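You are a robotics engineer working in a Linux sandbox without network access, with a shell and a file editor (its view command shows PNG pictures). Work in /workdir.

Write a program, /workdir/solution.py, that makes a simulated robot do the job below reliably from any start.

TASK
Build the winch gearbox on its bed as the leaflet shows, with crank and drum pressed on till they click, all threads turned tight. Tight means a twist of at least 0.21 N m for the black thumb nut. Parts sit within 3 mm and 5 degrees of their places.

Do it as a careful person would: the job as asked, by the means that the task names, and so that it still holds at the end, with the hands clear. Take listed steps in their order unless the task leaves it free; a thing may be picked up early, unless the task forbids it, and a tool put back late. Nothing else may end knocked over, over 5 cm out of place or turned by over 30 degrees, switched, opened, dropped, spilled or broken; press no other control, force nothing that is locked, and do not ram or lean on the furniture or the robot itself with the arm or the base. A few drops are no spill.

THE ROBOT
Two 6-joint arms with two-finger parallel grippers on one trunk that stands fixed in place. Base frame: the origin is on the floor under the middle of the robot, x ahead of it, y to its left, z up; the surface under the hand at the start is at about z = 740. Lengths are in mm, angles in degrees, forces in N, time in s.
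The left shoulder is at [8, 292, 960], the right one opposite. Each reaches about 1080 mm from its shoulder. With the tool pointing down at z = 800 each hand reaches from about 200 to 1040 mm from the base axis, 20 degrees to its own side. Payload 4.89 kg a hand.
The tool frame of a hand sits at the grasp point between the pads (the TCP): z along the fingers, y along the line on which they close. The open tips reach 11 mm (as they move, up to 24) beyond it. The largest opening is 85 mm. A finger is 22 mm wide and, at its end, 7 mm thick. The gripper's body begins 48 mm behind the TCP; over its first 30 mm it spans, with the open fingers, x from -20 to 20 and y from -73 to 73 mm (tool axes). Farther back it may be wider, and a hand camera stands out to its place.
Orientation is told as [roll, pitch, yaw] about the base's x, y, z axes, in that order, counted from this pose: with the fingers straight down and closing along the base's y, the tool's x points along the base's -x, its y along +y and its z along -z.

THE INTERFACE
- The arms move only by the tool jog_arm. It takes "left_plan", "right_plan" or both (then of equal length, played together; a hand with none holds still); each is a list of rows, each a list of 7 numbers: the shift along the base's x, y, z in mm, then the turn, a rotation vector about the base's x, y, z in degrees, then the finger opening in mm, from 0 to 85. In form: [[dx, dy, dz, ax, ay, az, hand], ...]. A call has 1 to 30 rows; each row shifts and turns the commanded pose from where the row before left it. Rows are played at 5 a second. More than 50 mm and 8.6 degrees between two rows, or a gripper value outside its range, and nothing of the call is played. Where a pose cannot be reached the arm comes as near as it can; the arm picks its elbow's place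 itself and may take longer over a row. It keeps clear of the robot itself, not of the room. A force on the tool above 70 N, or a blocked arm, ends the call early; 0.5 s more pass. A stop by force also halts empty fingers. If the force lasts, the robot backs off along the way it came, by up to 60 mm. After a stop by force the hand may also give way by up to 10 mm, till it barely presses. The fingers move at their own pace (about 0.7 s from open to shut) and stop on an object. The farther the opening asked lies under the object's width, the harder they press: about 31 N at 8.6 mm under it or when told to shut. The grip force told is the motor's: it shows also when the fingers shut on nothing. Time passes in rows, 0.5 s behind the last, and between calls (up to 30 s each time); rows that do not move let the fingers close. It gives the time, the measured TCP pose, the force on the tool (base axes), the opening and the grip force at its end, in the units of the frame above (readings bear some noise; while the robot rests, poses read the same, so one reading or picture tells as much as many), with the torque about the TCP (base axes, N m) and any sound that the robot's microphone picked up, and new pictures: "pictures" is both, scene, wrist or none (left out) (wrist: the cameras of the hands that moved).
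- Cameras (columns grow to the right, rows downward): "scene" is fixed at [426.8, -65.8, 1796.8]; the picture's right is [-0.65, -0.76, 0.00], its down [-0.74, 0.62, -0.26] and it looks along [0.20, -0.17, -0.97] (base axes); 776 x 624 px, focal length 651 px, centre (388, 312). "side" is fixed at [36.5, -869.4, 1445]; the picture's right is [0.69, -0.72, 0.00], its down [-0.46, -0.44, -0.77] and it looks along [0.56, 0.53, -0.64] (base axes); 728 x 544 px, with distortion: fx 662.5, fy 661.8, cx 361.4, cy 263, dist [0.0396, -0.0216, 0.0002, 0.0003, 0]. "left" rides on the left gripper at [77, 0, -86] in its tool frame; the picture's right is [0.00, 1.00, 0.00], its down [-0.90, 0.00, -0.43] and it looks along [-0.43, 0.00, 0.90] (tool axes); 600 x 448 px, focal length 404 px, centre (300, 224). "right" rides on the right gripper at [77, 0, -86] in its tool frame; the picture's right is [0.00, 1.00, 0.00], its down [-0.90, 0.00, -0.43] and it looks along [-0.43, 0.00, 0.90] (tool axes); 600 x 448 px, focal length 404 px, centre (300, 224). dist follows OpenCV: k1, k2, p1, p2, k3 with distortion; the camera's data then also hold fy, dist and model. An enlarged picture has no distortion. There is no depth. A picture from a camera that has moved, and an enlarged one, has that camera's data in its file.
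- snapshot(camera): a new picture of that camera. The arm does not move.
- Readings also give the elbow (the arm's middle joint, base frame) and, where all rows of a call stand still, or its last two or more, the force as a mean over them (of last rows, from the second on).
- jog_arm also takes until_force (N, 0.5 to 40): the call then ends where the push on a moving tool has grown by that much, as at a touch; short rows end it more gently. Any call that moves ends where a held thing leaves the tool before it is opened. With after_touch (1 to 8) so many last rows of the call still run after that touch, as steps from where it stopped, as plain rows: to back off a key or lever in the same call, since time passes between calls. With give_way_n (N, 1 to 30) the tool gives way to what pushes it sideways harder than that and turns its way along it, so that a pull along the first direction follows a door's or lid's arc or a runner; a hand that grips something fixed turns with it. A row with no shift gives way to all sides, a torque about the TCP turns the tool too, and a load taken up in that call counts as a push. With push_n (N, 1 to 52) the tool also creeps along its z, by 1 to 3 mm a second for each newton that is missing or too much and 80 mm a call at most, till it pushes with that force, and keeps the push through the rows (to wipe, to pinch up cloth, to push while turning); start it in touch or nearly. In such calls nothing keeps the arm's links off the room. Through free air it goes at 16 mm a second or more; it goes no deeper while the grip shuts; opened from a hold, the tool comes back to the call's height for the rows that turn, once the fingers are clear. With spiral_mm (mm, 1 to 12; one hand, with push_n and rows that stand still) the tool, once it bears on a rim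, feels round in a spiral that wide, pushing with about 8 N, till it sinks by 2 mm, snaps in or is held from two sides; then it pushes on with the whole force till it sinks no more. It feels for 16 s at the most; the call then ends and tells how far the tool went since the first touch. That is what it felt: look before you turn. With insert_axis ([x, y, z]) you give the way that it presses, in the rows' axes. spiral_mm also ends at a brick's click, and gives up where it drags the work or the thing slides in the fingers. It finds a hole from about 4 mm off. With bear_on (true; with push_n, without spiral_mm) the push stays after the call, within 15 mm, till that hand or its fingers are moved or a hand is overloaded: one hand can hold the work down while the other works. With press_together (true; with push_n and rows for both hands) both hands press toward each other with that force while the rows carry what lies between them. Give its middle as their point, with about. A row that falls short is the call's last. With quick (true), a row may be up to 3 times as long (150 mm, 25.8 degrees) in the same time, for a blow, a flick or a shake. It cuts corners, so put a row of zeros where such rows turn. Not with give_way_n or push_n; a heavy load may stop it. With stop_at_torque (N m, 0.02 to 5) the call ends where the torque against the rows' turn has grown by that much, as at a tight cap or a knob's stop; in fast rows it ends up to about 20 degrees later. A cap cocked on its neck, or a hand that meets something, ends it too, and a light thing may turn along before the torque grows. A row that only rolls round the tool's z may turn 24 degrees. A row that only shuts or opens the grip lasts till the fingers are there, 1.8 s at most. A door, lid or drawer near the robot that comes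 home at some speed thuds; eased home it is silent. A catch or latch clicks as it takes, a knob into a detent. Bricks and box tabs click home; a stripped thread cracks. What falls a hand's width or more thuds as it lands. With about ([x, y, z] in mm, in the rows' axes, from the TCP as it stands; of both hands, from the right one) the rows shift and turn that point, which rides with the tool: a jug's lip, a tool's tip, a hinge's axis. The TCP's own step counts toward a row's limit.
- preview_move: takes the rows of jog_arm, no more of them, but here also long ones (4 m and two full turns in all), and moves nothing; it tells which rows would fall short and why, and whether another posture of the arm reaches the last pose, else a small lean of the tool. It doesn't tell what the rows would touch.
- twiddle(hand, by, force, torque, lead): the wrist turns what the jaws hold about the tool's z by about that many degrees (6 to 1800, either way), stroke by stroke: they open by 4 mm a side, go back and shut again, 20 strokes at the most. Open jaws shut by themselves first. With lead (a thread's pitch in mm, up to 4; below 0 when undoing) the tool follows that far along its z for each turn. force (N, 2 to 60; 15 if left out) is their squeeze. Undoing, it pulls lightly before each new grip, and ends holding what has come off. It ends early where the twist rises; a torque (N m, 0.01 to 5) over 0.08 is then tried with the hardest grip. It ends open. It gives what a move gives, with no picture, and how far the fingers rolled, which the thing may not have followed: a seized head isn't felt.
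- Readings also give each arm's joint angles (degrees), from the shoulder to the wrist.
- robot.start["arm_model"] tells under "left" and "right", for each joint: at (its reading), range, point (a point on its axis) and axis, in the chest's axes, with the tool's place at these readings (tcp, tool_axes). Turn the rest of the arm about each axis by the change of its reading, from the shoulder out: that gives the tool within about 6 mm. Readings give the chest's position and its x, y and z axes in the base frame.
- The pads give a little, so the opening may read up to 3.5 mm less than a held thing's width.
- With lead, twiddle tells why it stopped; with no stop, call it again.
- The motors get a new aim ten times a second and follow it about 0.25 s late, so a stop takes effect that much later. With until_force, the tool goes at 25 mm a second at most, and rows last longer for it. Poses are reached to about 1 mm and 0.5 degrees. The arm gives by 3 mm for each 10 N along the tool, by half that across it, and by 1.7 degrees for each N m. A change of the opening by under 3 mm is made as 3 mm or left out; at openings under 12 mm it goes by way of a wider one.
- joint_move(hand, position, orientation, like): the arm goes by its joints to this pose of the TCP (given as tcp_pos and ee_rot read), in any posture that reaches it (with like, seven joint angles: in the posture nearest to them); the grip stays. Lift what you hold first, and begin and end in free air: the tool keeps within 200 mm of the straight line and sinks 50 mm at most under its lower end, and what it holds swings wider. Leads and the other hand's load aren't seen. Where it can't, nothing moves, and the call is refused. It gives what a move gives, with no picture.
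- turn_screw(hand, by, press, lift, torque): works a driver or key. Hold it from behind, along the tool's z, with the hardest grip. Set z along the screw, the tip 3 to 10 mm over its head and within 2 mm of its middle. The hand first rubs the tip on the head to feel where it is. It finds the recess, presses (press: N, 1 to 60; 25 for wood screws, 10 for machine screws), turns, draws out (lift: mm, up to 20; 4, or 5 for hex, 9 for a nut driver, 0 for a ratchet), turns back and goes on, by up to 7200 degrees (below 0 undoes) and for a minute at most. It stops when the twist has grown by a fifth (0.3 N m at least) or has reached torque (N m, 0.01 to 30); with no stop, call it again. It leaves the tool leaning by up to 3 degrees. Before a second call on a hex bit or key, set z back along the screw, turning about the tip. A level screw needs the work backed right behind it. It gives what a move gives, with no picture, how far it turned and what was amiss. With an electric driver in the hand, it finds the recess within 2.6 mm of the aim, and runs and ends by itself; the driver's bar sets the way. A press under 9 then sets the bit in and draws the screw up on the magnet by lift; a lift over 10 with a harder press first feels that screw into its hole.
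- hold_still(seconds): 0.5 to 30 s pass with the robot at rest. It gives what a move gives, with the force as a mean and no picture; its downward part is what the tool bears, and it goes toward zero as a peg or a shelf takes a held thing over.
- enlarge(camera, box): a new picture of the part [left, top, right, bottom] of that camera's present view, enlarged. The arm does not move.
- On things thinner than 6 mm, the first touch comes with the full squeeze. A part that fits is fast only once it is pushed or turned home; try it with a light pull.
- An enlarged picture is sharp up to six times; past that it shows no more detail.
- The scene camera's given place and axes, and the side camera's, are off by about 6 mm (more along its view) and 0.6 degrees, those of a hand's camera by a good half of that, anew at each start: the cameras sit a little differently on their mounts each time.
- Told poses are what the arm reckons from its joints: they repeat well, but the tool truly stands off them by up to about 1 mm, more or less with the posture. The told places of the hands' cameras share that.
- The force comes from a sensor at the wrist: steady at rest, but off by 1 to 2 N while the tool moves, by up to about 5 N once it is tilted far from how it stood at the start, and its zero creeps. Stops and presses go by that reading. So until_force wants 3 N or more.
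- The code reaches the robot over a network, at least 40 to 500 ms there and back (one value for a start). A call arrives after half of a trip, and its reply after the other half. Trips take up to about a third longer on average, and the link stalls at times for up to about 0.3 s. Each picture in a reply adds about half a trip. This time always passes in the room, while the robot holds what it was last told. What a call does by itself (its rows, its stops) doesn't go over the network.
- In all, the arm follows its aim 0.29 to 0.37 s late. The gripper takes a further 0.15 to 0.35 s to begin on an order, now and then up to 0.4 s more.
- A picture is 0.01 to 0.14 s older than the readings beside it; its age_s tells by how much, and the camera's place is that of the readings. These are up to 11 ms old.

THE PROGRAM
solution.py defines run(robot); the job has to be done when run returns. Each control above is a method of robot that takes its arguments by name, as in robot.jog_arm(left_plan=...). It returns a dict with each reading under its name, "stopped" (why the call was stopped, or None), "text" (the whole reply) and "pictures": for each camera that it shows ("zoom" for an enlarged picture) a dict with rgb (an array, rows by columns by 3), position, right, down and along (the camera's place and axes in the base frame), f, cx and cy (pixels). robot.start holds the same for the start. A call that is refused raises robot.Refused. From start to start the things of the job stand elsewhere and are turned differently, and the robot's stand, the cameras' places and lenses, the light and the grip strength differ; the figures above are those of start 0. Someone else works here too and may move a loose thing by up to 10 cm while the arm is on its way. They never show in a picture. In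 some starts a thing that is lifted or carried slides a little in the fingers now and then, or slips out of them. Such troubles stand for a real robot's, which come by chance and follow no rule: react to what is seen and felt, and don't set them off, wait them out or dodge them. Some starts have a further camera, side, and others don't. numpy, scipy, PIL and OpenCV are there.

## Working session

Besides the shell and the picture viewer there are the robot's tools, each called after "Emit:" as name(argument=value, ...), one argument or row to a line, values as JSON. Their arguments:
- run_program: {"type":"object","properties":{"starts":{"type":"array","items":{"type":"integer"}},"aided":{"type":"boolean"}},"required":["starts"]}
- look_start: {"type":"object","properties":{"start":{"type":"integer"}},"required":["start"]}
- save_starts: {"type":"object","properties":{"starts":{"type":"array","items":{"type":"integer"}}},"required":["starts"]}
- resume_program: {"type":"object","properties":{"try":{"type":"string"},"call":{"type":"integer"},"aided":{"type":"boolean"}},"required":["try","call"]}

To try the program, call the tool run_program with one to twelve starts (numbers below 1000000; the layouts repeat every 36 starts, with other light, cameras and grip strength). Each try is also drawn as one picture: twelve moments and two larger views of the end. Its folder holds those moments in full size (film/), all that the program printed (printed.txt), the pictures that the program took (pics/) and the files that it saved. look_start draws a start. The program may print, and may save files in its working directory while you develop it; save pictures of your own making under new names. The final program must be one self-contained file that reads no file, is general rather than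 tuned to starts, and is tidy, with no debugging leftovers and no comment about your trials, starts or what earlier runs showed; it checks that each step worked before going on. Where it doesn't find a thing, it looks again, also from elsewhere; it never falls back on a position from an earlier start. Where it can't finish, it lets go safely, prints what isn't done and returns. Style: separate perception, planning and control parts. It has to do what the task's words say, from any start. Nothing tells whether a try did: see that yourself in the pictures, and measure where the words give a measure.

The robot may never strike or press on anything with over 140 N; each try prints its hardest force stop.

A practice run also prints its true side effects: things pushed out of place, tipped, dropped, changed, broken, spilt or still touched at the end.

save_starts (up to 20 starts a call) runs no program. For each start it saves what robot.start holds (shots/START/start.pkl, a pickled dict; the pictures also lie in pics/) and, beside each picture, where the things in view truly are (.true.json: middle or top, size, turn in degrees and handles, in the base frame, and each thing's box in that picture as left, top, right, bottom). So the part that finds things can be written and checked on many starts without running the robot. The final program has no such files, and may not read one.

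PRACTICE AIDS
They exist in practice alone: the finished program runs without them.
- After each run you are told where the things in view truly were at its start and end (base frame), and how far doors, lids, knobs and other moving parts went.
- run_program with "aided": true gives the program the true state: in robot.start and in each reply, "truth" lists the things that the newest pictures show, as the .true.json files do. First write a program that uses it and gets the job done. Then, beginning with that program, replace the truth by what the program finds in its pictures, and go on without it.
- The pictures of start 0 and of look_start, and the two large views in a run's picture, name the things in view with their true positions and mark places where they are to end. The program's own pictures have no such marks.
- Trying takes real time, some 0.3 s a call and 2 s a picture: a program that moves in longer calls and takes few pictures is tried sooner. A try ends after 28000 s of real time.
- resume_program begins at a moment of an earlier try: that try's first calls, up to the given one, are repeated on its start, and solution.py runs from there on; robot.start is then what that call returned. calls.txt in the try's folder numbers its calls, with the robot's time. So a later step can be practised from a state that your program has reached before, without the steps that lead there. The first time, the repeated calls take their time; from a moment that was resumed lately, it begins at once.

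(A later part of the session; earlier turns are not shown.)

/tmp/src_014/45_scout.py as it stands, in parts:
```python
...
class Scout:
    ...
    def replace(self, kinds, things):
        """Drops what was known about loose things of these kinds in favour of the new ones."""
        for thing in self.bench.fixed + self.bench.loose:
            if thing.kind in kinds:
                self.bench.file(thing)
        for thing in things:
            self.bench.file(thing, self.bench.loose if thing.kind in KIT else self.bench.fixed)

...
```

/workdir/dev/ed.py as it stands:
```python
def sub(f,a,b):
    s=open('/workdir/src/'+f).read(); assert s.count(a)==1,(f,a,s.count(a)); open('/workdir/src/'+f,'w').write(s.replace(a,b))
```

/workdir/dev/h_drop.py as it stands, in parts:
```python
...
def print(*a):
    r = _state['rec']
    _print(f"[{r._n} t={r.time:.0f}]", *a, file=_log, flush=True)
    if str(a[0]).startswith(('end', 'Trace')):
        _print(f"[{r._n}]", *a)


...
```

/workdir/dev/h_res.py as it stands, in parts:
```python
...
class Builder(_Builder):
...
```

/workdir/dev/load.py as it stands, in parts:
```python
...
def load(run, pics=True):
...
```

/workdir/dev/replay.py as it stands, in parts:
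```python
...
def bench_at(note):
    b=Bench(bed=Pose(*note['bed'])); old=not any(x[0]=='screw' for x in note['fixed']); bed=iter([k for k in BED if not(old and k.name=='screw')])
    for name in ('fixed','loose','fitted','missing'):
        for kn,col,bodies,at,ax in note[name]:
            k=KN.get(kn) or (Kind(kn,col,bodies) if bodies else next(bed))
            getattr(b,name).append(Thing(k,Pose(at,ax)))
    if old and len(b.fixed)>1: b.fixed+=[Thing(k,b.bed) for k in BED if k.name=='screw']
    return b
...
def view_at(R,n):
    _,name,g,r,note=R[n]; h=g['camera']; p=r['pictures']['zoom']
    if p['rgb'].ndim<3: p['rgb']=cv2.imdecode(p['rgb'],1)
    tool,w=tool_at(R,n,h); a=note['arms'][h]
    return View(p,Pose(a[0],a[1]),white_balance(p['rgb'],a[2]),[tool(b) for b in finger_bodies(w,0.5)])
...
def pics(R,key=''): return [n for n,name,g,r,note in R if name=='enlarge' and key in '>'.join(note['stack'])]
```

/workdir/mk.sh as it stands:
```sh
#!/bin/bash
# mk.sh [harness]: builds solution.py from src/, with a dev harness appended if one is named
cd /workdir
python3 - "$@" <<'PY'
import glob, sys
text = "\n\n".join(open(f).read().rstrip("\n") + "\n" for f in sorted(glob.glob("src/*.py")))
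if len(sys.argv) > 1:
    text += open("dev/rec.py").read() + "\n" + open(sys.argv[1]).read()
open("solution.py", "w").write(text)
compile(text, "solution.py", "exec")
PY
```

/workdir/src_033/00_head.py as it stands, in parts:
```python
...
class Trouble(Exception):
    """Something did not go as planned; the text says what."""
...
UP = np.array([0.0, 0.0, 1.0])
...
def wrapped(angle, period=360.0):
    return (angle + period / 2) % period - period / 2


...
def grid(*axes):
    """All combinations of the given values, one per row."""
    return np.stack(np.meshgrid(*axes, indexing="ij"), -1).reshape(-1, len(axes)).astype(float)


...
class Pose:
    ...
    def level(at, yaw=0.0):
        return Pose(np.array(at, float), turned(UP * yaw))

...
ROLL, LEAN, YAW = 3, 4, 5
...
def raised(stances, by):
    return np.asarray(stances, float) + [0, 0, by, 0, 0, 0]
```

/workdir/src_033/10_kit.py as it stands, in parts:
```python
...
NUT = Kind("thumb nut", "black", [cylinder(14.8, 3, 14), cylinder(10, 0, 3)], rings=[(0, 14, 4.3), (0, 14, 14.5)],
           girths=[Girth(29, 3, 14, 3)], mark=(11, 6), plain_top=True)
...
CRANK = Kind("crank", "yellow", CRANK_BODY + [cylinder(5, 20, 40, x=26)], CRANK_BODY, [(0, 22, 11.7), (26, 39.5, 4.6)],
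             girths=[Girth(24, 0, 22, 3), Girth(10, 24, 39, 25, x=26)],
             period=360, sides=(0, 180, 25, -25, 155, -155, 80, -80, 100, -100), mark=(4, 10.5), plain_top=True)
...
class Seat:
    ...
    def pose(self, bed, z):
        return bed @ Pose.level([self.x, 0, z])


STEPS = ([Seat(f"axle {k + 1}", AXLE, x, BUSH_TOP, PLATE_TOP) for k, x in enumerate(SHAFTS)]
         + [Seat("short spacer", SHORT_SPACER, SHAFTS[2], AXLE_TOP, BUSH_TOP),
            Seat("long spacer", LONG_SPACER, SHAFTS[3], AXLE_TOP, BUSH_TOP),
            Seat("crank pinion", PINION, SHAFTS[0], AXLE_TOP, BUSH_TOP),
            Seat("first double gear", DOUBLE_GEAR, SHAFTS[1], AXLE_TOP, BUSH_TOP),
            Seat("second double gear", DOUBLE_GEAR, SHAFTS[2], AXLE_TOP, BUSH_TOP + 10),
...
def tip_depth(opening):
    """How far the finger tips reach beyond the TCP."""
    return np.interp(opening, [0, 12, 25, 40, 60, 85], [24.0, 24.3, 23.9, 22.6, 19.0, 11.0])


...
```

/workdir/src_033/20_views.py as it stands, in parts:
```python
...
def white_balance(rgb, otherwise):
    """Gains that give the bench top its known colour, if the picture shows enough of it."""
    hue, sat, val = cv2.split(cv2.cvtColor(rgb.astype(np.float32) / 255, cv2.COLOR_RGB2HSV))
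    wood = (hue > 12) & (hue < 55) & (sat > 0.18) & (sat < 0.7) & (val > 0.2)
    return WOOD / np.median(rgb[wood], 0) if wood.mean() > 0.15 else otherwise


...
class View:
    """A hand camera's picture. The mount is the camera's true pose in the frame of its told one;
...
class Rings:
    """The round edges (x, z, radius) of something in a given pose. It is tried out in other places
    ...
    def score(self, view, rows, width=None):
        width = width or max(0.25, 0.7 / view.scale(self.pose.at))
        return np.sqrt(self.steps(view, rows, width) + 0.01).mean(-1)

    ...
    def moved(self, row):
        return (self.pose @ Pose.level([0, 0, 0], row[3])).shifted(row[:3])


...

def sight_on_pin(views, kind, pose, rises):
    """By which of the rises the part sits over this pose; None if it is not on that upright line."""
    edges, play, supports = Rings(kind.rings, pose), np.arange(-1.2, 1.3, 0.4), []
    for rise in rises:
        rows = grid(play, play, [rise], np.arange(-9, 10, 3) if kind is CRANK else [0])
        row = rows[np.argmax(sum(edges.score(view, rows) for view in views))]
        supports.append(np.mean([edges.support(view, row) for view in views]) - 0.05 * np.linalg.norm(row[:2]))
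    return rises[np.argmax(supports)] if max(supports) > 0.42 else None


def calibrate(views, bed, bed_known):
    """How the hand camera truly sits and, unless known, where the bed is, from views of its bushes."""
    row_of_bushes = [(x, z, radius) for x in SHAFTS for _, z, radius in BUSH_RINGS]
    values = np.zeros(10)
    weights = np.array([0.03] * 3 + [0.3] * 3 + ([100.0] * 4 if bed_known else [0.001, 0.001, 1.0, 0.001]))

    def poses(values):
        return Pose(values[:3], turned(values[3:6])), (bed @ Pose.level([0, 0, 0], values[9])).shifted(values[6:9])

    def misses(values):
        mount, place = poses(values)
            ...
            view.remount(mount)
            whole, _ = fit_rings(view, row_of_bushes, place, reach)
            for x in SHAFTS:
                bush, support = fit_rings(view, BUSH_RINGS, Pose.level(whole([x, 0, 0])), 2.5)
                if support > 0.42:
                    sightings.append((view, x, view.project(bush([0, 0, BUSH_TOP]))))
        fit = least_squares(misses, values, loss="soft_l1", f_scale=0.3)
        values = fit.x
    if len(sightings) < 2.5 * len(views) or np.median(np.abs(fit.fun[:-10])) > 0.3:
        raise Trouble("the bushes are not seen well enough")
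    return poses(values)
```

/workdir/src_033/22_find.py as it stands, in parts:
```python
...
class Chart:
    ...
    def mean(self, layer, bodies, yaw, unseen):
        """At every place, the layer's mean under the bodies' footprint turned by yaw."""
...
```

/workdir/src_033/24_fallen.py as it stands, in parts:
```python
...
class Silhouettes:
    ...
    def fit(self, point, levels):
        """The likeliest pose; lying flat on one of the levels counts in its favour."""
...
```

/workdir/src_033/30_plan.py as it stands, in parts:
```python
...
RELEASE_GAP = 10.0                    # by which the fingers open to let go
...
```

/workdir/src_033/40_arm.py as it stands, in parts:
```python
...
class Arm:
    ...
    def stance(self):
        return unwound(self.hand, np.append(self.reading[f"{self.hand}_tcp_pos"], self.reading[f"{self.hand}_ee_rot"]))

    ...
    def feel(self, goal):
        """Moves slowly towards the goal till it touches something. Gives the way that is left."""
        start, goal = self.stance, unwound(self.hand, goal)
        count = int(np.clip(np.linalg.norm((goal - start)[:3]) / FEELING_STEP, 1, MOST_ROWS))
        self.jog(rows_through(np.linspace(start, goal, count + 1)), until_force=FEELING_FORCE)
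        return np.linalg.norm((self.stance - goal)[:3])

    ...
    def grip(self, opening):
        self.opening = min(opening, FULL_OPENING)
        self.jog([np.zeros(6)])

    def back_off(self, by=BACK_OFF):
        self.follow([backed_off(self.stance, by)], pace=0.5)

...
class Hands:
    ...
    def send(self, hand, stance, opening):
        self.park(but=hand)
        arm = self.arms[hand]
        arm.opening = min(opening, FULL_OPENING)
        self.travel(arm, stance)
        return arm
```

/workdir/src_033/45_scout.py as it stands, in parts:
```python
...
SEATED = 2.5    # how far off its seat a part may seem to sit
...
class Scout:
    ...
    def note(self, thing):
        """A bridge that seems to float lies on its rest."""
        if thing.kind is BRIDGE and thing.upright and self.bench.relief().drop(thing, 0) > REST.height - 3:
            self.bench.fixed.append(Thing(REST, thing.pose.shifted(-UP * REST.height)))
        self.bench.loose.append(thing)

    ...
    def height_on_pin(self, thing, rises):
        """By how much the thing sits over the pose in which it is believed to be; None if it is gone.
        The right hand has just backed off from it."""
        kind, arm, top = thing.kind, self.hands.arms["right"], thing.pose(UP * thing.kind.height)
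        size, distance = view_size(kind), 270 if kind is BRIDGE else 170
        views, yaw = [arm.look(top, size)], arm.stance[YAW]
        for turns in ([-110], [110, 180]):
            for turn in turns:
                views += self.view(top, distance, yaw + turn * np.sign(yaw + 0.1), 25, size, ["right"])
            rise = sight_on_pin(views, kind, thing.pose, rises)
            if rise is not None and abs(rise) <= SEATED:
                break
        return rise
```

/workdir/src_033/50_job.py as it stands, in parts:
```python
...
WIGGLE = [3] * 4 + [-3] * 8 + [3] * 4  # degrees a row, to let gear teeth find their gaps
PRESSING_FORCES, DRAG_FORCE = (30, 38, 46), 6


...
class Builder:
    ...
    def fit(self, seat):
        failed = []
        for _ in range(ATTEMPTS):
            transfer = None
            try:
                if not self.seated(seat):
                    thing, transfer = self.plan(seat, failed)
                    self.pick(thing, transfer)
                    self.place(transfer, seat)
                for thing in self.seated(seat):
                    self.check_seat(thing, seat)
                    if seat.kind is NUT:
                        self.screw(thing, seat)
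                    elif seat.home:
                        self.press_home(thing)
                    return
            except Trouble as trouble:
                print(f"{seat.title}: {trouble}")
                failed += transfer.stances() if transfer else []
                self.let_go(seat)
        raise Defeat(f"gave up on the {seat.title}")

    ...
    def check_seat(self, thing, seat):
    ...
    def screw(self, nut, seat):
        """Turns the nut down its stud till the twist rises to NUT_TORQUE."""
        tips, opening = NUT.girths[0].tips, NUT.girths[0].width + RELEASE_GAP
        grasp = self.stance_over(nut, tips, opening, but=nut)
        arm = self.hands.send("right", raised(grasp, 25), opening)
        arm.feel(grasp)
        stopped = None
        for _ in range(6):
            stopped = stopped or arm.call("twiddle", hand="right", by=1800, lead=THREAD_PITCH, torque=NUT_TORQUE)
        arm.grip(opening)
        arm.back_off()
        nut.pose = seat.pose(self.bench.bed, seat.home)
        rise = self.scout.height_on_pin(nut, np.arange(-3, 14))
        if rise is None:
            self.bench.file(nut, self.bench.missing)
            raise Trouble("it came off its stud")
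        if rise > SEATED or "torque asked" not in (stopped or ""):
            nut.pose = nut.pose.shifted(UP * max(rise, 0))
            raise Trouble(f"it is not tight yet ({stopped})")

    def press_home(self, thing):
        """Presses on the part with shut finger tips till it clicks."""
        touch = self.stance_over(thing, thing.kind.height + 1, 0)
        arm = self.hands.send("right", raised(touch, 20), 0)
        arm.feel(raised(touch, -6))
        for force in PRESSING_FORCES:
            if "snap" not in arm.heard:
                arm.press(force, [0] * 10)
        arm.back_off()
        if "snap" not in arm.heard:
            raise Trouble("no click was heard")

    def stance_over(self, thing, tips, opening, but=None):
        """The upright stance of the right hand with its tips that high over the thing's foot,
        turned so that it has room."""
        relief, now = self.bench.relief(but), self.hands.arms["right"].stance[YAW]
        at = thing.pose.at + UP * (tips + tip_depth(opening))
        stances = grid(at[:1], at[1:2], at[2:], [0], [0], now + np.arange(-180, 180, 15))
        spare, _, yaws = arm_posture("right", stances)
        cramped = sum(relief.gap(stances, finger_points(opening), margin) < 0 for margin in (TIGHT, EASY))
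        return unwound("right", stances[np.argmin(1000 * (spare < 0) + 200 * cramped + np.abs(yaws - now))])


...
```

```bash
cd /workdir/dev; python3 - <<'E'
from ed import sub
sub('20_views.py', '''def calibrate(views, bed, bed_known):''', '''def sight_turn(views, thing):
    """The pose of a thing that may sit turned about its pin."""
    edges, play = Rings(thing.kind.rings, thing.pose), np.arange(-1.2, 1.3, 0.4)
    rows = grid(play, play, [0], np.arange(-180, 180))
    return edges.moved(rows[np.argmax(sum(edges.score(view, rows) for view in views))] * [0, 0, 0, 1])


def calibrate(views, bed, bed_known):''')
E
cat replay.py | head -40; cat > t_turn.py <<'E'
from replay import *
import time
errs=[]
for d in sorted(glob.glob('/workdir/runs/0[1-3][0-9]_start*/rec.pkl')):
    run=d.split('/')[-2]
    if run[:3] not in sys.argv[1:]: continue
    R=load(run,False)
    ns=[n for n in pics(R,'height_on_pin') if R[n][4]['to_do']==1]
    if len(ns)<2: continue
    ns=ns[-2:]; b=bench_at(R[ns[0]][4]); t=[t for t in b.fitted if t.kind is CRANK]
    if not t: continue
    vs=[view_at(R,n) for n in ns]; t0=time.time()
    out=[wrapped(sight_turn(v,t[0]).yaw+90) for v in (vs,vs[:1],vs[1:])]
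    tr=[x for n in range(ns[0],ns[1]+2) for x in (R[n][3].get('truth') or []) if 'crank' in str(x.get('name')) and 'hand' in str(x.get('name'))]
    print(run[:3],run[9:],np.round(out).astype(int),[{k:v for k,v in x.items() if 'turn' in k} for x in tr[:1]],end='; ')
E
python3 t_turn.py 019 028 030
```

```text
from layouts import *
KN={k.name:k for k in list(KIT)+[RACK,REST,LEAFLET]}
def bench_at(note):
    b=Bench(bed=Pose(*note['bed'])); old=not any(x[0]=='screw' for x in note['fixed']); bed=iter([k for k in BED if not(old and k.name=='screw')])
    for name in ('fixed','loose','fitted','missing'):
        for kn,col,bodies,at,ax in note[name]:
            k=KN.get(kn) or (Kind(kn,col,bodies) if bodies else next(bed))
            getattr(b,name).append(Thing(k,Pose(at,ax)))
    if old and len(b.fixed)>1: b.fixed+=[Thing(k,b.bed) for k in BED if k.name=='screw']
    return b
def reading_before(R,n):
    while R[n][1]=='enlarge': n-=1
    return R[n][3]
def tool_at(R,n,h):
    r=reading_before(R,n); return tool_pose(np.append(r[h+'_tcp_pos'],r[h+'_ee_rot'])), r[h+'_width']
def view_at(R,n):
    _,name,g,r,note=R[n]; h=g['camera']; p=r['pictures']['zoom']
    if p['rgb'].ndim<3: p['rgb']=cv2.imdecode(p['rgb'],1)
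    tool,w=tool_at(R,n,h); a=note['arms'][h]
    return View(p,Pose(a[0],a[1]),white_balance(p['rgb'],a[2]),[tool(b) for b in finger_bodies(w,0.5)])
def draw(v,things=(),rings=True,text='',size=None):
    im=v.picture['rgb'].copy()
    for t,col in things:
        if t.kind.rings and rings:
            for p in v.project(Rings(t.kind.rings,t.pose).placed(np.zeros((1,4)),0)[0]): cv2.circle(im,(int(p[0]*16),int(p[1]*16)),14,col,-1,cv2.LINE_AA,4)
        else:
            for cnt in cv2.findContours(v.outline(t.bodies()),cv2.RETR_LIST,cv2.CHAIN_APPROX_NONE)[0]: cv2.polylines(im,[cnt],True,col,1)
    if size: im=cv2.resize(im,None,fx=size/im.shape[1],fy=size/im.shape[1],interpolation=cv2.INTER_AREA)
    cv2.putText(im,text,(4,16),0,0.55,(255,255,0),2)
    return im
def truth_at(R,n,kind=None):
    return [t for t in R[n][3].get('truth') or [] if kind is None or K.get(t['name']) is kind]
def pics(R,key=''): return [n for n,name,g,r,note in R if name=='enlarge' and key in '>'.join(note['stack'])]
019 41 [1 1 1] [{}]; 019 54 [0 1 0] [{}]; 019 63 [-1 -1 -1] [{}]; 019 68 [-1  0  0] [{}]; 019 70 [0 0 0] [{}]; 028 35 [1 1 1] [{}]; 028 60 [-1 -1 -1] [{}]; 028 61 [1 1 1] [{}]; 028 62 [0 0 1] [{}]; 028 63 [1 1 0] [{}]; 028 64 [0 1 0] [{}]; 028 65 [2 2 2] [{}]; 028 66 [-1 -1 -1] [{}]; 028 67 [ 32  -8 106] [{}]; 028 68 [1 0 0] [{}]; 028 69 [0 1 0] [{}]; 028 70 [0 0 0] [{}]; 030 0 [-1 -1 -1] [{}]; 030 1 [-1 -1 -1] [{}]; 030 10 [-6 -6 -7] [{}]; 030 12 [0 0 0] [{}]; 030 2 [0 0 0] [{}]; 030 3 [0 1 1] [{}]; 030 4 [0 1 0] [{}]; 030 5 [0 0 0] [{}]; 030 6 [2 1 2] [{}]; 
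```

```bash
cd /workdir/dev; python3 - <<'E'
from ed import sub
sub('45_scout.py', '''        The right hand has just backed off from it."""''',
 '''        The right hand has just backed off from it. Of a seated crank it also notes where it points."""''')
sub('45_scout.py', '''            if rise is not None and abs(rise) <= SEATED:
                break
''', '''            if rise is not None and abs(rise) <= SEATED:
                if kind is CRANK:
                    thing.pose = sight_turn(views, thing)
                break
''')
sub('50_job.py', '''PRESSING_FORCES, DRAG_FORCE = (30, 38, 46), 6
''', '''IN_LINE, SWING = 2.5, 35.0             # how far the crank may point astray, and is turned in one go
PRESSING_FORCES, DRAG_FORCE = (30, 38, 46), 6
''')
sub('50_job.py', '''                    self.check_seat(thing, seat)
                    if seat.kind is NUT:
''', '''                    self.check_seat(thing, seat)
                    if seat.kind is CRANK:
                        self.line_up(thing, seat)
                    if seat.kind is NUT:
''')
sub('50_job.py', '''        grasp = self.stance_over(nut, tips, opening, but=nut)
''', '''        grasp = self.stance_over(nut.pose, tips, opening, but=nut)
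''')
sub('50_job.py', '''    def press_home(self, thing):
        """Presses on the part with shut finger tips till it clicks."""
        touch = self.stance_over(thing, thing.kind.height + 1, 0)
''', '''    def line_up(self, crank, seat):
        """Turns the crank on its shaft till it points along the bridge, as in the leaflet.
        The fingers draw its knob round as they close."""
        knob = CRANK.girths[1]
        for _ in range(8):
            astray = wrapped(crank.pose.yaw - self.bench.bed.yaw)
            if abs(astray) <= IN_LINE:
                return
            swing = np.clip(astray, -SWING, SWING)
            goal = crank.pose @ Pose.level([0, 0, 0], -swing)
            opening = knob.width + 2 * (RELEASE_GAP + knob.x * np.sin(np.radians(abs(swing))))
            pinch = self.stance_over(goal @ Pose.level([knob.x, 0, 0]), knob.tips, knob.width, but=crank, step=180)
            arm = self.hands.send("right", raised(pinch, 30), opening)
            if arm.feel(pinch) < 3:
                arm.grip(0)
                arm.grip(knob.width + RELEASE_GAP)
                crank.pose = goal
            arm.back_off()
            self.check_seat(crank, seat)
        raise Trouble("it does not point along the bridge")

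    def press_home(self, thing):
        """Presses on the part with shut finger tips till it clicks."""
        touch = self.stance_over(thing.pose, thing.kind.height + 1, 0)
''')
sub('50_job.py', '''    def stance_over(self, thing, tips, opening, but=None):
        """The upright stance of the right hand with its tips that high over the thing's foot,
        turned so that it has room."""
        relief, now = self.bench.relief(but), self.hands.arms["right"].stance[YAW]
        at = thing.pose.at + UP * (tips + tip_depth(opening))
        stances = grid(at[:1], at[1:2], at[2:], [0], [0], now + np.arange(-180, 180, 15))
''', '''    def stance_over(self, pose, tips, opening, but=None, step=15):
        """The upright stance of the right hand with its tips that high over the pose,
        turned from it in such steps that it has room."""
        relief, now = self.bench.relief(but), self.hands.arms["right"].stance[YAW]
        at = pose.at + UP * (tips + tip_depth(opening))
        stances = grid(at[:1], at[1:2], at[2:], [0], [0], pose.yaw + np.arange(0, 360, step))
''')
E
python3 - <<'E'
from replay import *
# calls at which the crank step begins, in recorded runs without drops
for d in sorted(glob.glob('/workdir/runs/020_start*/rec.pkl')):
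    run=d.split('/')[-2]; R=load(run,False)
    n=min(n for n,name,g,r,note in R if note.get('to_do')==1)-1
    print(run,n,R[n][1],R[n][4]['bed'][0].round(),R[n+1][4]['stack'][-3:])
E
```

```text
020_start1072 255 jog_arm [ 632. -249.  740.] ['follow', 'jog', 'call']
020_start1073 253 jog_arm [ 732. -250.  740.] ['follow', 'jog', 'call']
020_start1074 256 jog_arm [ 832. -250.  740.] ['follow', 'jog', 'call']
020_start1075 278 jog_arm [ 783. -250.  740.] ['follow', 'jog', 'call']
020_start1076 527 jog_arm [ 783. -250.  740.] ['follow', 'jog', 'call']
020_start1077 252 jog_arm [ 732. -300.  740.] ['follow', 'jog', 'call']
020_start1078 270 jog_arm [ 783. -251.  740.] ['follow', 'jog', 'call']
020_start1079 256 jog_arm [ 733. -300.  740.] ['follow', 'jog', 'call']
020_start1080 275 jog_arm [ 631. -350.  740.] ['follow', 'jog', 'call']
020_start1081 257 jog_arm [ 632. -251.  740.] ['follow', 'jog', 'call']
020_start1082 255 jog_arm [ 781. -300.  740.] ['follow', 'jog', 'call']
020_start1083 259 jog_arm [ 533. -249.  740.] ['follow', 'jog', 'call']
```

```bash
cd /workdir/dev; python3 mkres.py 020_start1074:256 020_start1083:259 020_start1080:275 | cut -c1-60; cp h_res.py h_res0.py; cat > mkturn.sh <<'E'
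#!/bin/bash
cd /workdir/dev; cp h_res0.py h_turn.py; cat >> h_turn.py <<EOF


_place, _check = Builder.place, Builder.check_seat
def _askew(self, transfer, seat):
    goal, thing = transfer.goal, self.load.thing
    transfer.goal = goal @ Pose.level([0, 0, 0], $1)
    _place(self, transfer, seat)
    thing.pose = goal
def _checked(self, thing, seat):
    _check(self, thing, seat)
    print('measured', round(thing.pose.yaw), 'heard', self.hands.arms['right'].heard.split())
Builder.place, Builder.check_seat = _askew, _checked
EOF
cd ..; ./mk.sh dev/h_turn.py
E
chmod +x mkturn.sh; ./mkturn.sh 11
```

```text
020_start1074:256 964.3 ['build', 'fit', 'pick', 'send', 'tr
020_start1083:259 949.2 ['build', 'fit', 'pick', 'send', 'tr
020_start1080:275 939.0 ['build', 'fit', 'pick', 'send', 'tr
```

Emit:
resume_program(
  try="020_start1074",
  call=256,
)

```text
start 1074: the program ran to its end; ended at 1044 s after 28 calls; force stops 0; side effects: none; picture: runs/034_start1074/film.png
truly, at the start (base frame, mm): steel axle middle [808.0, 21.0, 775.0], turned -92.0 degrees; steel axle middle [807.0, -9.0, 775.0], turned -92.0 degrees; steel axle middle [806.0, -39.0, 775.0], turned -92.0 degrees; steel axle middle [805.0, -69.0, 775.0], turned -92.0 degrees; short spacer middle [818.0, -436.0, 745.0], turned 103.0 degrees; long spacer middle [940.0, -403.0, 750.0], turned 89.0 degrees; crank pinion middle [727.0, -3.0, 767.0], turned -165.0 degrees; double gear middle [722.0, 87.0, 749.0], turned 174.0 degrees; double gear middle [917.0, 26.0, 749.0], turned -170.0 degrees; drum gear middle [826.0, 100.0, 757.0], turned 134.0 degrees; bearing bridge middle [946.0, -215.0, 756.0], turned -83.0 degrees; black thumb nut middle [710.0, -240.0, 747.0], turned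 175.0 degrees; black thumb nut middle [717.0, -425.0, 747.0], turned -148.0 degrees; hand crank middle [767.0, -182.0, 760.0], turned 92.0 degrees; string drum middle [839.0, -529.0, 754.0], turned -65.0 degrees; red thumb nut middle [917.0, 310.0, 855.0], turned -90.0 degrees
truly, at the end (base frame, mm): steel axle middle [832.0, -307.0, 782.0], turned -91.0 degrees; steel axle middle [832.0, -269.0, 782.0], turned -81.0 degrees; steel axle middle [832.0, -231.0, 782.0], turned -89.0 degrees; steel axle middle [832.0, -193.0, 782.0], turned -91.0 degrees; short spacer middle [832.0, -269.0, 775.0], turned 95.0 degrees; long spacer middle [832.0, -307.0, 780.0], turned 90.0 degrees; crank pinion middle [832.0, -193.0, 797.0], turned 155.0 degrees; double gear middle [832.0, -231.0, 779.0], turned -162.0 degrees; double gear middle [832.0, -269.0, 789.0], turned -139.0 degrees; drum gear middle [832.0, -307.0, 807.0], turned 75.0 degrees; bearing bridge middle [832.0, -250.0, 805.0], turned -90.0 degrees; black thumb nut middle [832.0, -358.0, 816.0], turned 150.0 degrees; black thumb nut middle [832.0, -142.0, 816.0], turned -164.0 degrees; hand crank middle [832.0, -203.0, 831.0], turned -90.0 degrees; string drum middle [832.0, -307.0, 825.0], turned -65.0 degrees; bridge rest middle [946.0, -215.0, 746.0], turned -83.0 degrees
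[0] 020_start1074:256
[15] measured -74 heard []
[23] measured -90 heard []
[28] end, 0 to do
```

```bash
cd /workdir/dev; ./mkturn.sh -80
```

```text
(no output)
```

Emit:
resume_program(
  try="020_start1074",
  call=256,
)

```text
start 1074: the program ran to its end; ended at 1193 s after 97 calls; force stops 0; side effects: none; picture: runs/035_start1074/film.png
truly, at the start (base frame, mm): steel axle middle [808.0, 21.0, 775.0], turned -92.0 degrees; steel axle middle [807.0, -9.0, 775.0], turned -92.0 degrees; steel axle middle [806.0, -39.0, 775.0], turned -92.0 degrees; steel axle middle [805.0, -69.0, 775.0], turned -92.0 degrees; short spacer middle [818.0, -436.0, 745.0], turned 103.0 degrees; long spacer middle [940.0, -403.0, 750.0], turned 89.0 degrees; crank pinion middle [727.0, -3.0, 767.0], turned -165.0 degrees; double gear middle [722.0, 87.0, 749.0], turned 174.0 degrees; double gear middle [917.0, 26.0, 749.0], turned -170.0 degrees; drum gear middle [826.0, 100.0, 757.0], turned 134.0 degrees; bearing bridge middle [946.0, -215.0, 756.0], turned -83.0 degrees; black thumb nut middle [710.0, -240.0, 747.0], turned 175.0 degrees; black thumb nut middle [717.0, -425.0, 747.0], turned -148.0 degrees; hand crank middle [767.0, -182.0, 760.0], turned 92.0 degrees; string drum middle [839.0, -529.0, 754.0], turned -65.0 degrees; red thumb nut middle [917.0, 310.0, 855.0], turned -90.0 degrees
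truly, at the end (base frame, mm): steel axle middle [832.0, -269.0, 782.0], turned -81.0 degrees; steel axle middle [832.0, -231.0, 782.0], turned -89.0 degrees; long spacer middle [832.0, -307.0, 780.0], turned 90.0 degrees; crank pinion middle [832.0, -193.0, 797.0], turned 156.0 degrees; double gear middle [832.0, -231.0, 779.0], turned -163.0 degrees; double gear middle [832.0, -269.0, 789.0], turned -139.0 degrees; drum gear middle [832.0, -307.0, 807.0], turned 75.0 degrees; bearing bridge middle [832.0, -250.0, 805.0], turned -90.0 degrees; black thumb nut middle [832.0, -358.0, 816.0], turned 150.0 degrees; black thumb nut middle [832.0, -142.0, 816.0], turned -164.0 degrees; hand crank middle [822.0, -195.0, 832.0], turned -169.0 degrees; string drum middle [832.0, -307.0, 825.0], turned -65.0 degrees; bridge rest middle [946.0, -215.0, 746.0], turned -83.0 degrees; gearbox leaflet middle [1151.0, -242.0, 873.0], turned -91.0 degrees
[0] 020_start1074:256
[17] crank: it is not on its seat
[97]    ~~~~~~~~~~~~~^^
  File "solution.py", line 1838, in build
    self.fit(self.to_do[0])
    ~~~~~~~~^^^^^^^^^^^^^^^
  File "solution.py", line 1847, in fit
    thing, transfer = self.plan(seat, failed)
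                      ~~~~~~~~~^^^^^^^^^^^^^^
  File "solution.py", line 1876, in plan
    thing = min(self.scout.find(seat.kind),
                ~~~~~~~~~~~~~~~^^^^^^^^^^^
  File "solution.py", line 1767, in find
    raise Defeat(f"no {kind.name} is found")
<run_path>.Defeat: no crank is found

[97] end, 1 to do
```

```bash
cd /workdir/dev; python3 - <<'E'
from ed import sub
s=open('../src/20_views.py').read()
a=s.index('def sight_on_pin'); b=s.index('def calibrate(')
new='''def sight_on_pin(views, kind, pose, rises):
    """By which of the rises the part sits over this pose, and how far it is turned from it.
    The rise is None if the part is not on that upright line."""
    edges, play, options = Rings(kind.rings, pose), np.arange(-1.2, 1.3, 0.4), []

    def best(rows):
        return rows[np.argmax(sum(edges.score(view, rows) for view in views))]

    for rise in rises:
        turns = [0]
        if kind is CRANK:
            turns = best(grid(play[1::2], play[1::2], [rise], np.arange(-180, 180, 3)))[3] + np.arange(-3, 4)
        row = best(grid(play, play, [rise], turns))
        support = np.mean([edges.support(view, row) for view in views]) - 0.05 * np.linalg.norm(row[:2])
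        options.append((support, rise, row[3]))
    support, rise, turn = max(options, key=lambda option: option[0])
    return (rise, turn) if support > 0.42 else (None, 0.0)


'''
open('../src/20_views.py','w').write(s[:a]+new+s[b:])
sub('45_scout.py','''            rise = sight_on_pin(views, kind, thing.pose, rises)
            if rise is not None and abs(rise) <= SEATED:
                if kind is CRANK:
                    thing.pose = sight_turn(views, thing)
                break
        return rise
''','''            rise, astray = sight_on_pin(views, kind, thing.pose, rises)
            if rise is not None and abs(rise) <= SEATED:
                break
        thing.pose = thing.pose @ Pose.level([0, 0, 0], astray)
        return rise
''')
sub('45_scout.py','''        The right hand has just backed off from it. Of a seated crank it also notes where it points."""''',
'''        Notes where a crank points. The right hand has just backed off from the thing."""''')
E
cat > t_turn.py <<'E'
from replay import *
import time, inspect
src=open('/workdir/src/20_views.py').read(); a=src.index('def sight_on_pin'); b=src.index('def calibrate(')
exec(src[a:b].replace('return (rise, turn) if support > 0.42 else (None, 0.0)','return round(float(support),2), int(rise), int(turn)'))
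for d in sorted(glob.glob('/workdir/runs/0[1-3][0-9]_start*/rec.pkl')):
    run=d.split('/')[-2]
    if run[:3] not in sys.argv[2:]: continue
    R=load(run,False); mode=sys.argv[1]
    ns=[n for n in pics(R,'height_on_pin') if R[n][4]['to_do']=={'on':1,'bridge':5,'nut':4}[mode]]
    if len(ns)<2: continue
    ns=ns[:2]; b=bench_at(R[ns[0]][4])
    vs=[view_at(R,n) for n in ns]; t0=time.time()
    print(run[:3],run[9:],sight_on_pin(vs,CRANK,STEPS[-1].pose(b.bed,72),np.arange(-10,24)),end='; ')
print(round(time.time()-t0,1),'s')
E
python3 t_turn.py on 028 030 034 035 & python3 t_turn.py bridge 020 > /tmp/a; python3 t_turn.py nut 020 >> /tmp/a; wait; cat /tmp/a
```

```text
028 35 (0.71, 0, 1); 028 60 (0.68, 0, -1); 028 61 (0.66, -1, 1); 028 62 (0.76, 0, 0); 028 63 (0.77, 0, 0); 028 64 (0.75, -1, 0); 028 65 (0.72, 0, 1); 028 66 (0.25, -4, -26); 028 67 (0.2, -9, -128); 028 68 (0.31, 19, 147); 028 69 (0.29, 17, -69); 028 70 (0.74, 0, 0); 030 0 (0.82, 0, -1); 030 1 (0.73, 0, -1); 030 10 (0.64, 0, -6); 030 12 (0.27, 11, -33); 030 2 (0.77, 0, 0); 030 3 (0.74, 0, 0); 030 4 (0.32, 2, -37); 030 5 (0.71, 0, 0); 030 6 (0.25, 4, -179); 034 1074 (0.77, 0, 16); 035 1074 (0.71, -1, -79); 1.7 s
020 1072 (0.31, 12, -85); 020 1073 (0.31, -9, 1); 020 1074 (0.27, 10, -85); 020 1075 (0.29, -10, 5); 020 1076 (0.26, 9, -84); 020 1077 (0.3, 11, -82); 020 1078 (0.33, -9, 3); 020 1079 (0.32, 14, -134); 020 1080 (0.25, 9, -84); 020 1081 (0.35, -7, 1); 020 1082 (0.34, -9, 3); 020 1083 (0.31, 16, -44); 1.1 s
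020 1072 (0.3, 18, -140); 020 1073 (0.34, -1, -161); 020 1074 (0.31, 17, -154); 020 1075 (0.32, 7, -172); 020 1076 (0.32, 22, -133); 020 1077 (0.31, 21, -131); 020 1078 (0.36, 1, -181); 020 1079 (0.3, -1, -179); 020 1080 (0.36, 17, 146); 020 1081 (0.3, 5, -179); 020 1082 (0.38, 6, -181); 020 1083 (0.32, -1, -156); 1.6 s
```

```bash
cd /workdir/dev; ./mkturn.sh -80
```

```text
(no output)
```

Emit:
resume_program(
  try="020_start1074",
  call=256,
)

```text
start 1074: the program ran to its end; ended at 1078 s after 42 calls; force stops 0; side effects: none; picture: runs/036_start1074/film.png
truly, at the start (base frame, mm): steel axle middle [808.0, 21.0, 775.0], turned -92.0 degrees; steel axle middle [807.0, -9.0, 775.0], turned -92.0 degrees; steel axle middle [806.0, -39.0, 775.0], turned -92.0 degrees; steel axle middle [805.0, -69.0, 775.0], turned -92.0 degrees; short spacer middle [818.0, -436.0, 745.0], turned 103.0 degrees; long spacer middle [940.0, -403.0, 750.0], turned 89.0 degrees; crank pinion middle [727.0, -3.0, 767.0], turned -165.0 degrees; double gear middle [722.0, 87.0, 749.0], turned 174.0 degrees; double gear middle [917.0, 26.0, 749.0], turned -170.0 degrees; drum gear middle [826.0, 100.0, 757.0], turned 134.0 degrees; bearing bridge middle [946.0, -215.0, 756.0], turned -83.0 degrees; black thumb nut middle [710.0, -240.0, 747.0], turned 175.0 degrees; black thumb nut middle [717.0, -425.0, 747.0], turned -148.0 degrees; hand crank middle [767.0, -182.0, 760.0], turned 92.0 degrees; string drum middle [839.0, -529.0, 754.0], turned -65.0 degrees; red thumb nut middle [917.0, 310.0, 855.0], turned -90.0 degrees
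truly, at the end (base frame, mm): steel axle middle [832.0, -269.0, 782.0], turned -81.0 degrees; steel axle middle [832.0, -231.0, 782.0], turned -89.0 degrees; long spacer middle [832.0, -307.0, 780.0], turned 90.0 degrees; crank pinion middle [832.0, -193.0, 797.0], turned 173.0 degrees; double gear middle [832.0, -231.0, 779.0], turned -166.0 degrees; double gear middle [832.0, -269.0, 789.0], turned -139.0 degrees; drum gear middle [832.0, -307.0, 807.0], turned 75.0 degrees; bearing bridge middle [832.0, -250.0, 805.0], turned -90.0 degrees; black thumb nut middle [832.0, -358.0, 816.0], turned 151.0 degrees; black thumb nut middle [832.0, -142.0, 816.0], turned -164.0 degrees; hand crank middle [832.0, -203.0, 831.0], turned -91.0 degrees; string drum middle [832.0, -307.0, 825.0], turned -65.0 degrees; bridge rest middle [946.0, -215.0, 746.0], turned -83.0 degrees; axle block middle [807.0, -24.0, 751.0], turned -92.0 degrees; gearbox leaflet middle [1151.0, -242.0, 873.0], turned -91.0 degrees; scrap tub middle [882.0, 205.0, 757.0], turned -90.0 degrees
[0] 020_start1074:256
[13] measured -169 heard []
[21] measured -136 heard []
[29] measured -104 heard []
[37] measured -91 heard []
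[42] end, 0 to do
```

```bash
cd /workdir/dev; ./mkturn.sh 130
```

```text
(no output)
```

Emit:
resume_program(
  try="020_start1083",
  call=259,
)

```text
start 1083: the program ran to its end; ended at 1178 s after 91 calls; force stops 0; side effects: none; picture: runs/037_start1083/film.png
truly, at the start (base frame, mm): steel axle middle [492.0, 18.0, 775.0], turned -88.0 degrees; steel axle middle [493.0, -12.0, 775.0], turned -88.0 degrees; steel axle middle [493.0, -42.0, 775.0], turned -88.0 degrees; steel axle middle [494.0, -72.0, 775.0], turned -88.0 degrees; short spacer middle [592.0, -622.0, 745.0], turned -163.0 degrees; long spacer middle [685.0, -399.0, 750.0], turned 100.0 degrees; crank pinion middle [307.0, -28.0, 767.0], turned 54.0 degrees; double gear middle [583.0, -48.0, 749.0], turned -6.0 degrees; double gear middle [607.0, 51.0, 749.0], turned -72.0 degrees; drum gear middle [706.0, 35.0, 757.0], turned -23.0 degrees; bearing bridge middle [651.0, -248.0, 756.0], turned -87.0 degrees; black thumb nut middle [398.0, -297.0, 747.0], turned 1.0 degrees; black thumb nut middle [412.0, -235.0, 747.0], turned 24.0 degrees; hand crank middle [592.0, -302.0, 760.0], turned -99.0 degrees; string drum middle [533.0, -503.0, 754.0], turned 141.0 degrees; red thumb nut middle [617.0, 310.0, 855.0], turned -90.0 degrees
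truly, at the end (base frame, mm): steel axle middle [532.0, -307.0, 782.0], turned -91.0 degrees; steel axle middle [532.0, -269.0, 782.0], turned -93.0 degrees; steel axle middle [532.0, -231.0, 782.0], turned -90.0 degrees; steel axle middle [532.0, -193.0, 782.0], turned -96.0 degrees; short spacer middle [532.0, -269.0, 775.0], turned -162.0 degrees; long spacer middle [532.0, -307.0, 780.0], turned 101.0 degrees; crank pinion middle [532.0, -192.0, 797.0], turned 51.0 degrees; double gear middle [532.0, -231.0, 779.0], turned -1.0 degrees; double gear middle [532.0, -269.0, 789.0], turned -76.0 degrees; drum gear middle [532.0, -307.0, 807.0], turned -24.0 degrees; bearing bridge middle [532.0, -250.0, 805.0], turned -90.0 degrees; black thumb nut middle [532.0, -142.0, 816.0], turned -22.0 degrees; black thumb nut middle [532.0, -358.0, 816.0], turned -4.0 degrees; hand crank middle [532.0, -202.0, 831.0], turned -87.0 degrees; string drum middle [532.0, -307.0, 825.0], turned 141.0 degrees; bridge rest middle [651.0, -248.0, 746.0], turned -87.0 degrees
[0] 020_start1083:259
[19] measured 41 heard []
[27] measured 9 heard []
[35] measured -22 heard []
[43] measured -52 heard []
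[51] measured -81 heard []
[59] measured -85 heard []
[67] measured -86 heard []
[75] measured -86 heard []
[83] measured -87 heard []
[83] crank: it does not point along the bridge
[86] measured -88 heard []
[91] end, 0 to do
```

```bash
cd /workdir/dev; python3 - <<'E'
from ed import sub
sub('50_job.py','''        The fingers draw its knob round as they close."""
        knob = CRANK.girths[1]
''','''        The fingers draw its knob round as they close; they aim beyond by as much as it has lagged."""
        knob, lag = CRANK.girths[1], 0.0
''')
sub('50_job.py','''            swing = np.clip(astray, -SWING, SWING)
''','''            swing = np.clip(astray + lag, -SWING, SWING)
''')
sub('50_job.py','''                crank.pose = goal
            arm.back_off()
            self.check_seat(crank, seat)
''','''            arm.back_off()
            self.check_seat(crank, seat)
            lag = np.clip(wrapped(crank.pose.yaw - goal.yaw), -8, 8)
''')
E
./mkturn.sh 12
```

```text
(no output)
```

Emit:
resume_program(
  try="020_start1083",
  call=259,
)

```text
start 1083: the program ran to its end; ended at 1063 s after 38 calls; force stops 0; side effects: none; picture: runs/038_start1083/film.png
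truly, at the start (base frame, mm): steel axle middle [492.0, 18.0, 775.0], turned -88.0 degrees; steel axle middle [493.0, -12.0, 775.0], turned -88.0 degrees; steel axle middle [493.0, -42.0, 775.0], turned -88.0 degrees; steel axle middle [494.0, -72.0, 775.0], turned -88.0 degrees; short spacer middle [592.0, -622.0, 745.0], turned -163.0 degrees; long spacer middle [685.0, -399.0, 750.0], turned 100.0 degrees; crank pinion middle [307.0, -28.0, 767.0], turned 54.0 degrees; double gear middle [583.0, -48.0, 749.0], turned -6.0 degrees; double gear middle [607.0, 51.0, 749.0], turned -72.0 degrees; drum gear middle [706.0, 35.0, 757.0], turned -23.0 degrees; bearing bridge middle [651.0, -248.0, 756.0], turned -87.0 degrees; black thumb nut middle [398.0, -297.0, 747.0], turned 1.0 degrees; black thumb nut middle [412.0, -235.0, 747.0], turned 24.0 degrees; hand crank middle [592.0, -302.0, 760.0], turned -99.0 degrees; string drum middle [533.0, -503.0, 754.0], turned 141.0 degrees; red thumb nut middle [617.0, 310.0, 855.0], turned -90.0 degrees
truly, at the end (base frame, mm): steel axle middle [532.0, -269.0, 782.0], turned -93.0 degrees; steel axle middle [532.0, -231.0, 782.0], turned -90.0 degrees; long spacer middle [532.0, -307.0, 780.0], turned 101.0 degrees; crank pinion middle [532.0, -192.0, 797.0], turned 71.0 degrees; double gear middle [532.0, -231.0, 779.0], turned -10.0 degrees; double gear middle [532.0, -269.0, 789.0], turned -74.0 degrees; drum gear middle [532.0, -307.0, 807.0], turned -24.0 degrees; bearing bridge middle [532.0, -250.0, 805.0], turned -90.0 degrees; black thumb nut middle [532.0, -142.0, 816.0], turned -22.0 degrees; black thumb nut middle [532.0, -358.0, 816.0], turned -4.0 degrees; hand crank middle [532.0, -202.0, 831.0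], turned -89.0 degrees; string drum middle [532.0, -307.0, 825.0], turned 141.0 degrees; bridge rest middle [651.0, -248.0, 746.0], turned -87.0 degrees; axle block middle [494.0, -26.0, 751.0], turned -89.0 degrees; red thumb nut middle [617.0, 530.0, 855.0], turned -90.0 degrees; wheel guard middle [617.0, 420.0, 844.0], turned -90.0 degrees
[0] 020_start1083:259
[17] measured -76 heard []
[25] measured -86 heard []
[33] measured -89 heard []
[38] end, 0 to do
```

```bash
cd /workdir/dev; ./mkturn.sh -7
```

```text
(no output)
```

Emit:
resume_program(
  try="020_start1080",
  call=275,
)

```text
start 1080: the program ran to its end; ended at 1023 s after 34 calls; force stops 0; side effects: none; picture: runs/039_start1080/film.png
truly, at the start (base frame, mm): steel axle middle [592.0, -49.0, 775.0], turned -119.0 degrees; steel axle middle [577.0, -75.0, 775.0], turned -119.0 degrees; steel axle middle [563.0, -102.0, 775.0], turned -119.0 degrees; steel axle middle [549.0, -128.0, 775.0], turned -119.0 degrees; short spacer middle [490.0, -681.0, 745.0], turned 144.0 degrees; long spacer middle [570.0, -562.0, 750.0], turned -104.0 degrees; crank pinion middle [823.0, -28.0, 767.0], turned -109.0 degrees; double gear middle [481.0, -205.0, 749.0], turned 157.0 degrees; double gear middle [773.0, -129.0, 749.0], turned -67.0 degrees; drum gear middle [743.0, -32.0, 757.0], turned -10.0 degrees; bearing bridge middle [768.0, -388.0, 756.0], turned -96.0 degrees; black thumb nut middle [501.0, -624.0, 747.0], turned -153.0 degrees; black thumb nut middle [692.0, -736.0, 747.0], turned -21.0 degrees; hand crank middle [518.0, -423.0, 760.0], turned 123.0 degrees; string drum middle [787.0, -590.0, 754.0], turned 1.0 degrees; red thumb nut middle [717.0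, 210.0, 855.0], turned -90.0 degrees
truly, at the end (base frame, mm): steel axle middle [632.0, -407.0, 782.0], turned -120.0 degrees; steel axle middle [632.0, -369.0, 782.0], turned -121.0 degrees; steel axle middle [632.0, -331.0, 782.0], turned -123.0 degrees; steel axle middle [632.0, -292.0, 782.0], turned -120.0 degrees; short spacer middle [632.0, -369.0, 775.0], turned 142.0 degrees; long spacer middle [632.0, -407.0, 780.0], turned -104.0 degrees; crank pinion middle [632.0, -292.0, 797.0], turned -111.0 degrees; double gear middle [632.0, -331.0, 779.0], turned 156.0 degrees; double gear middle [632.0, -368.0, 789.0], turned -68.0 degrees; drum gear middle [633.0, -407.0, 807.0], turned -9.0 degrees; bearing bridge middle [632.0, -350.0, 805.0], turned -90.0 degrees; black thumb nut middle [632.0, -242.0, 816.0], turned -173.0 degrees; black thumb nut middle [632.0, -458.0, 816.0], turned -45.0 degrees; hand crank middle [632.0, -302.0, 831.0], turned -91.0 degrees; string drum middle [633.0, -407.0, 825.0], turned 1.0 degrees; bridge rest middle [768.0, -388.0, 746.0], turned -96.0 degrees
[0] 020_start1080:275
[13] measured -98 heard []
[21] measured -93 heard []
[29] measured -91 heard []
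[34] end, 0 to do
```

```bash
cd /workdir; python3 - <<'E'
import glob, cv2, numpy as np, json
rows = []
for r in ('031_start2008', '033_start2030'):
    fs = sorted(glob.glob(f'runs/{r}/pics/*_zoom.png'))[17:21]
    ims = []
    for f in fs:
        im = cv2.resize(cv2.imread(f), (320, 240))
        cv2.putText(im, r[-4:] + ' ' + f.split('/')[-1][:3], (4, 18), 0, 0.6, (0, 255, 255), 2)
        ims.append(im)
    rows.append(np.hstack(ims))
cv2.imwrite('dev/t.png', np.vstack(rows))
E
grep -l "left camera" runs/*/printed.txt | tr '\n' ' '
```

```text
runs/031_start2008/printed.txt runs/031_start2011/printed.txt runs/033_start2030/printed.txt 
```

View /workdir/dev/t.png

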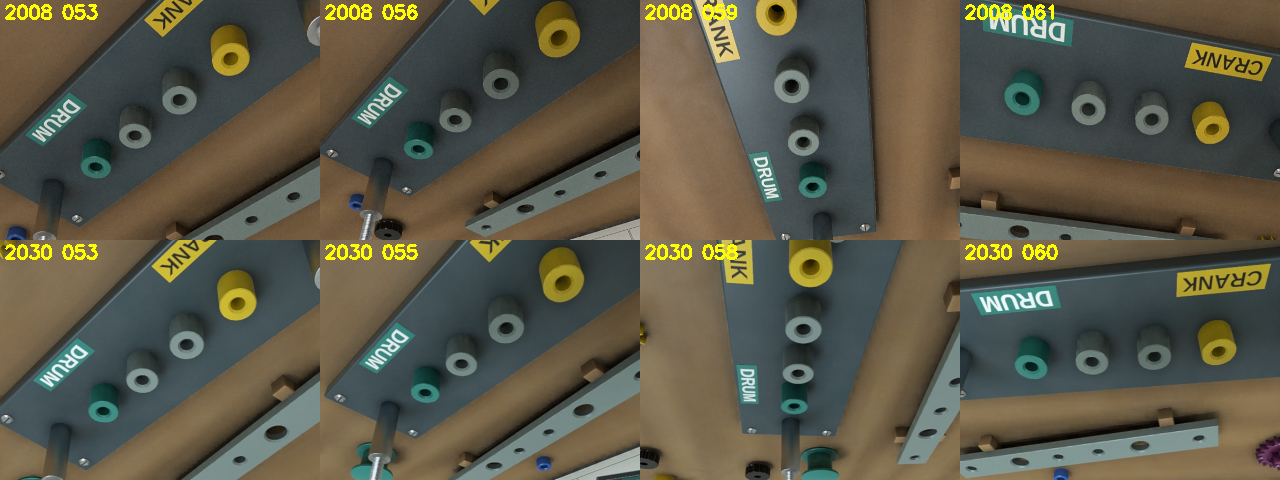

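```bash
cd /workdir/dev; cat > t_cal2.py <<'E'
from replay import *
import json
src=open('/workdir/src/20_views.py').read(); a=src.index('def calibrate(')
exec(src[a:].replace('''    if len(sightings) <''','''    print(len(sightings), len(views), 'median', np.median(np.abs(fit.fun[:-10])).round(2), 'max', np.abs(fit.fun[:-10]).max().round(2), end=' | ')
    if False and len(sightings) <''').replace('or np.median(np.abs(fit.fun[:-10])) > 0.3',''))
for r,bed in (('031_start2008',[632,-250]),('033_start2030',[832,-250]),('031_start2011',[782,-250]),('031_start2000',[832,-250]),('031_start2004',[532,-250]),('032_start2021',[882,-250])):
    fs=sorted(glob.glob(f'/workdir/runs/{r}/pics/*_zoom.png'))
    def view(f):
        p=json.load(open(f[:-4]+'.json')); p['rgb']=cv2.imread(f)[...,::-1].copy()
        return View(p,Pose(np.zeros(3)),white_balance(p['rgb'],np.ones(3)),[])
    try:
        m,b=calibrate([view(f) for f in fs[10:17]],Pose.level([*bed,740],-90),False)
    except KeyError as e:
        print(json.load(open(fs[10][:-4]+'.json'))); break
    m,_=calibrate([view(f) for f in fs[17:21]],b,True)
    print(r,m.at,Rotation.from_matrix(m.axes).as_rotvec(degrees=True))
E
python3 t_cal2.py
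```

```text
27 7 median 0.04 max 0.29 | 16 4 median 0.36 max 3.07 | 031_start2008 [ 1.55 -1.39  8.04] [ 0.03  0.11 -0.12]
27 7 median 0.04 max 0.15 | 16 4 median 0.31 max 1.74 | 033_start2030 [-0.95 -4.38  2.41] [-0.19 -0.38  0.93]
26 7 median 0.04 max 0.12 | 16 4 median 0.41 max 1.28 | 031_start2011 [ 0.78 -2.81 10.12] [ 0.48  0.13 -0.32]
27 7 median 0.07 max 0.42 | 16 4 median 0.15 max 0.95 | 031_start2000 [ 1.68 -2.1  -2.18] [-0.24  0.5  -0.43]
27 7 median 0.07 max 0.2 | 16 4 median 0.11 max 1.14 | 031_start2004 [-0.13 -0.18 -1.13] [-0.1   0.21 -0.21]
27 7 median 0.07 max 0.25 | 16 4 median 0.12 max 0.47 | 032_start2021 [ 2.73  0.26 -5.8 ] [-0.1  -0.   -0.04]
```

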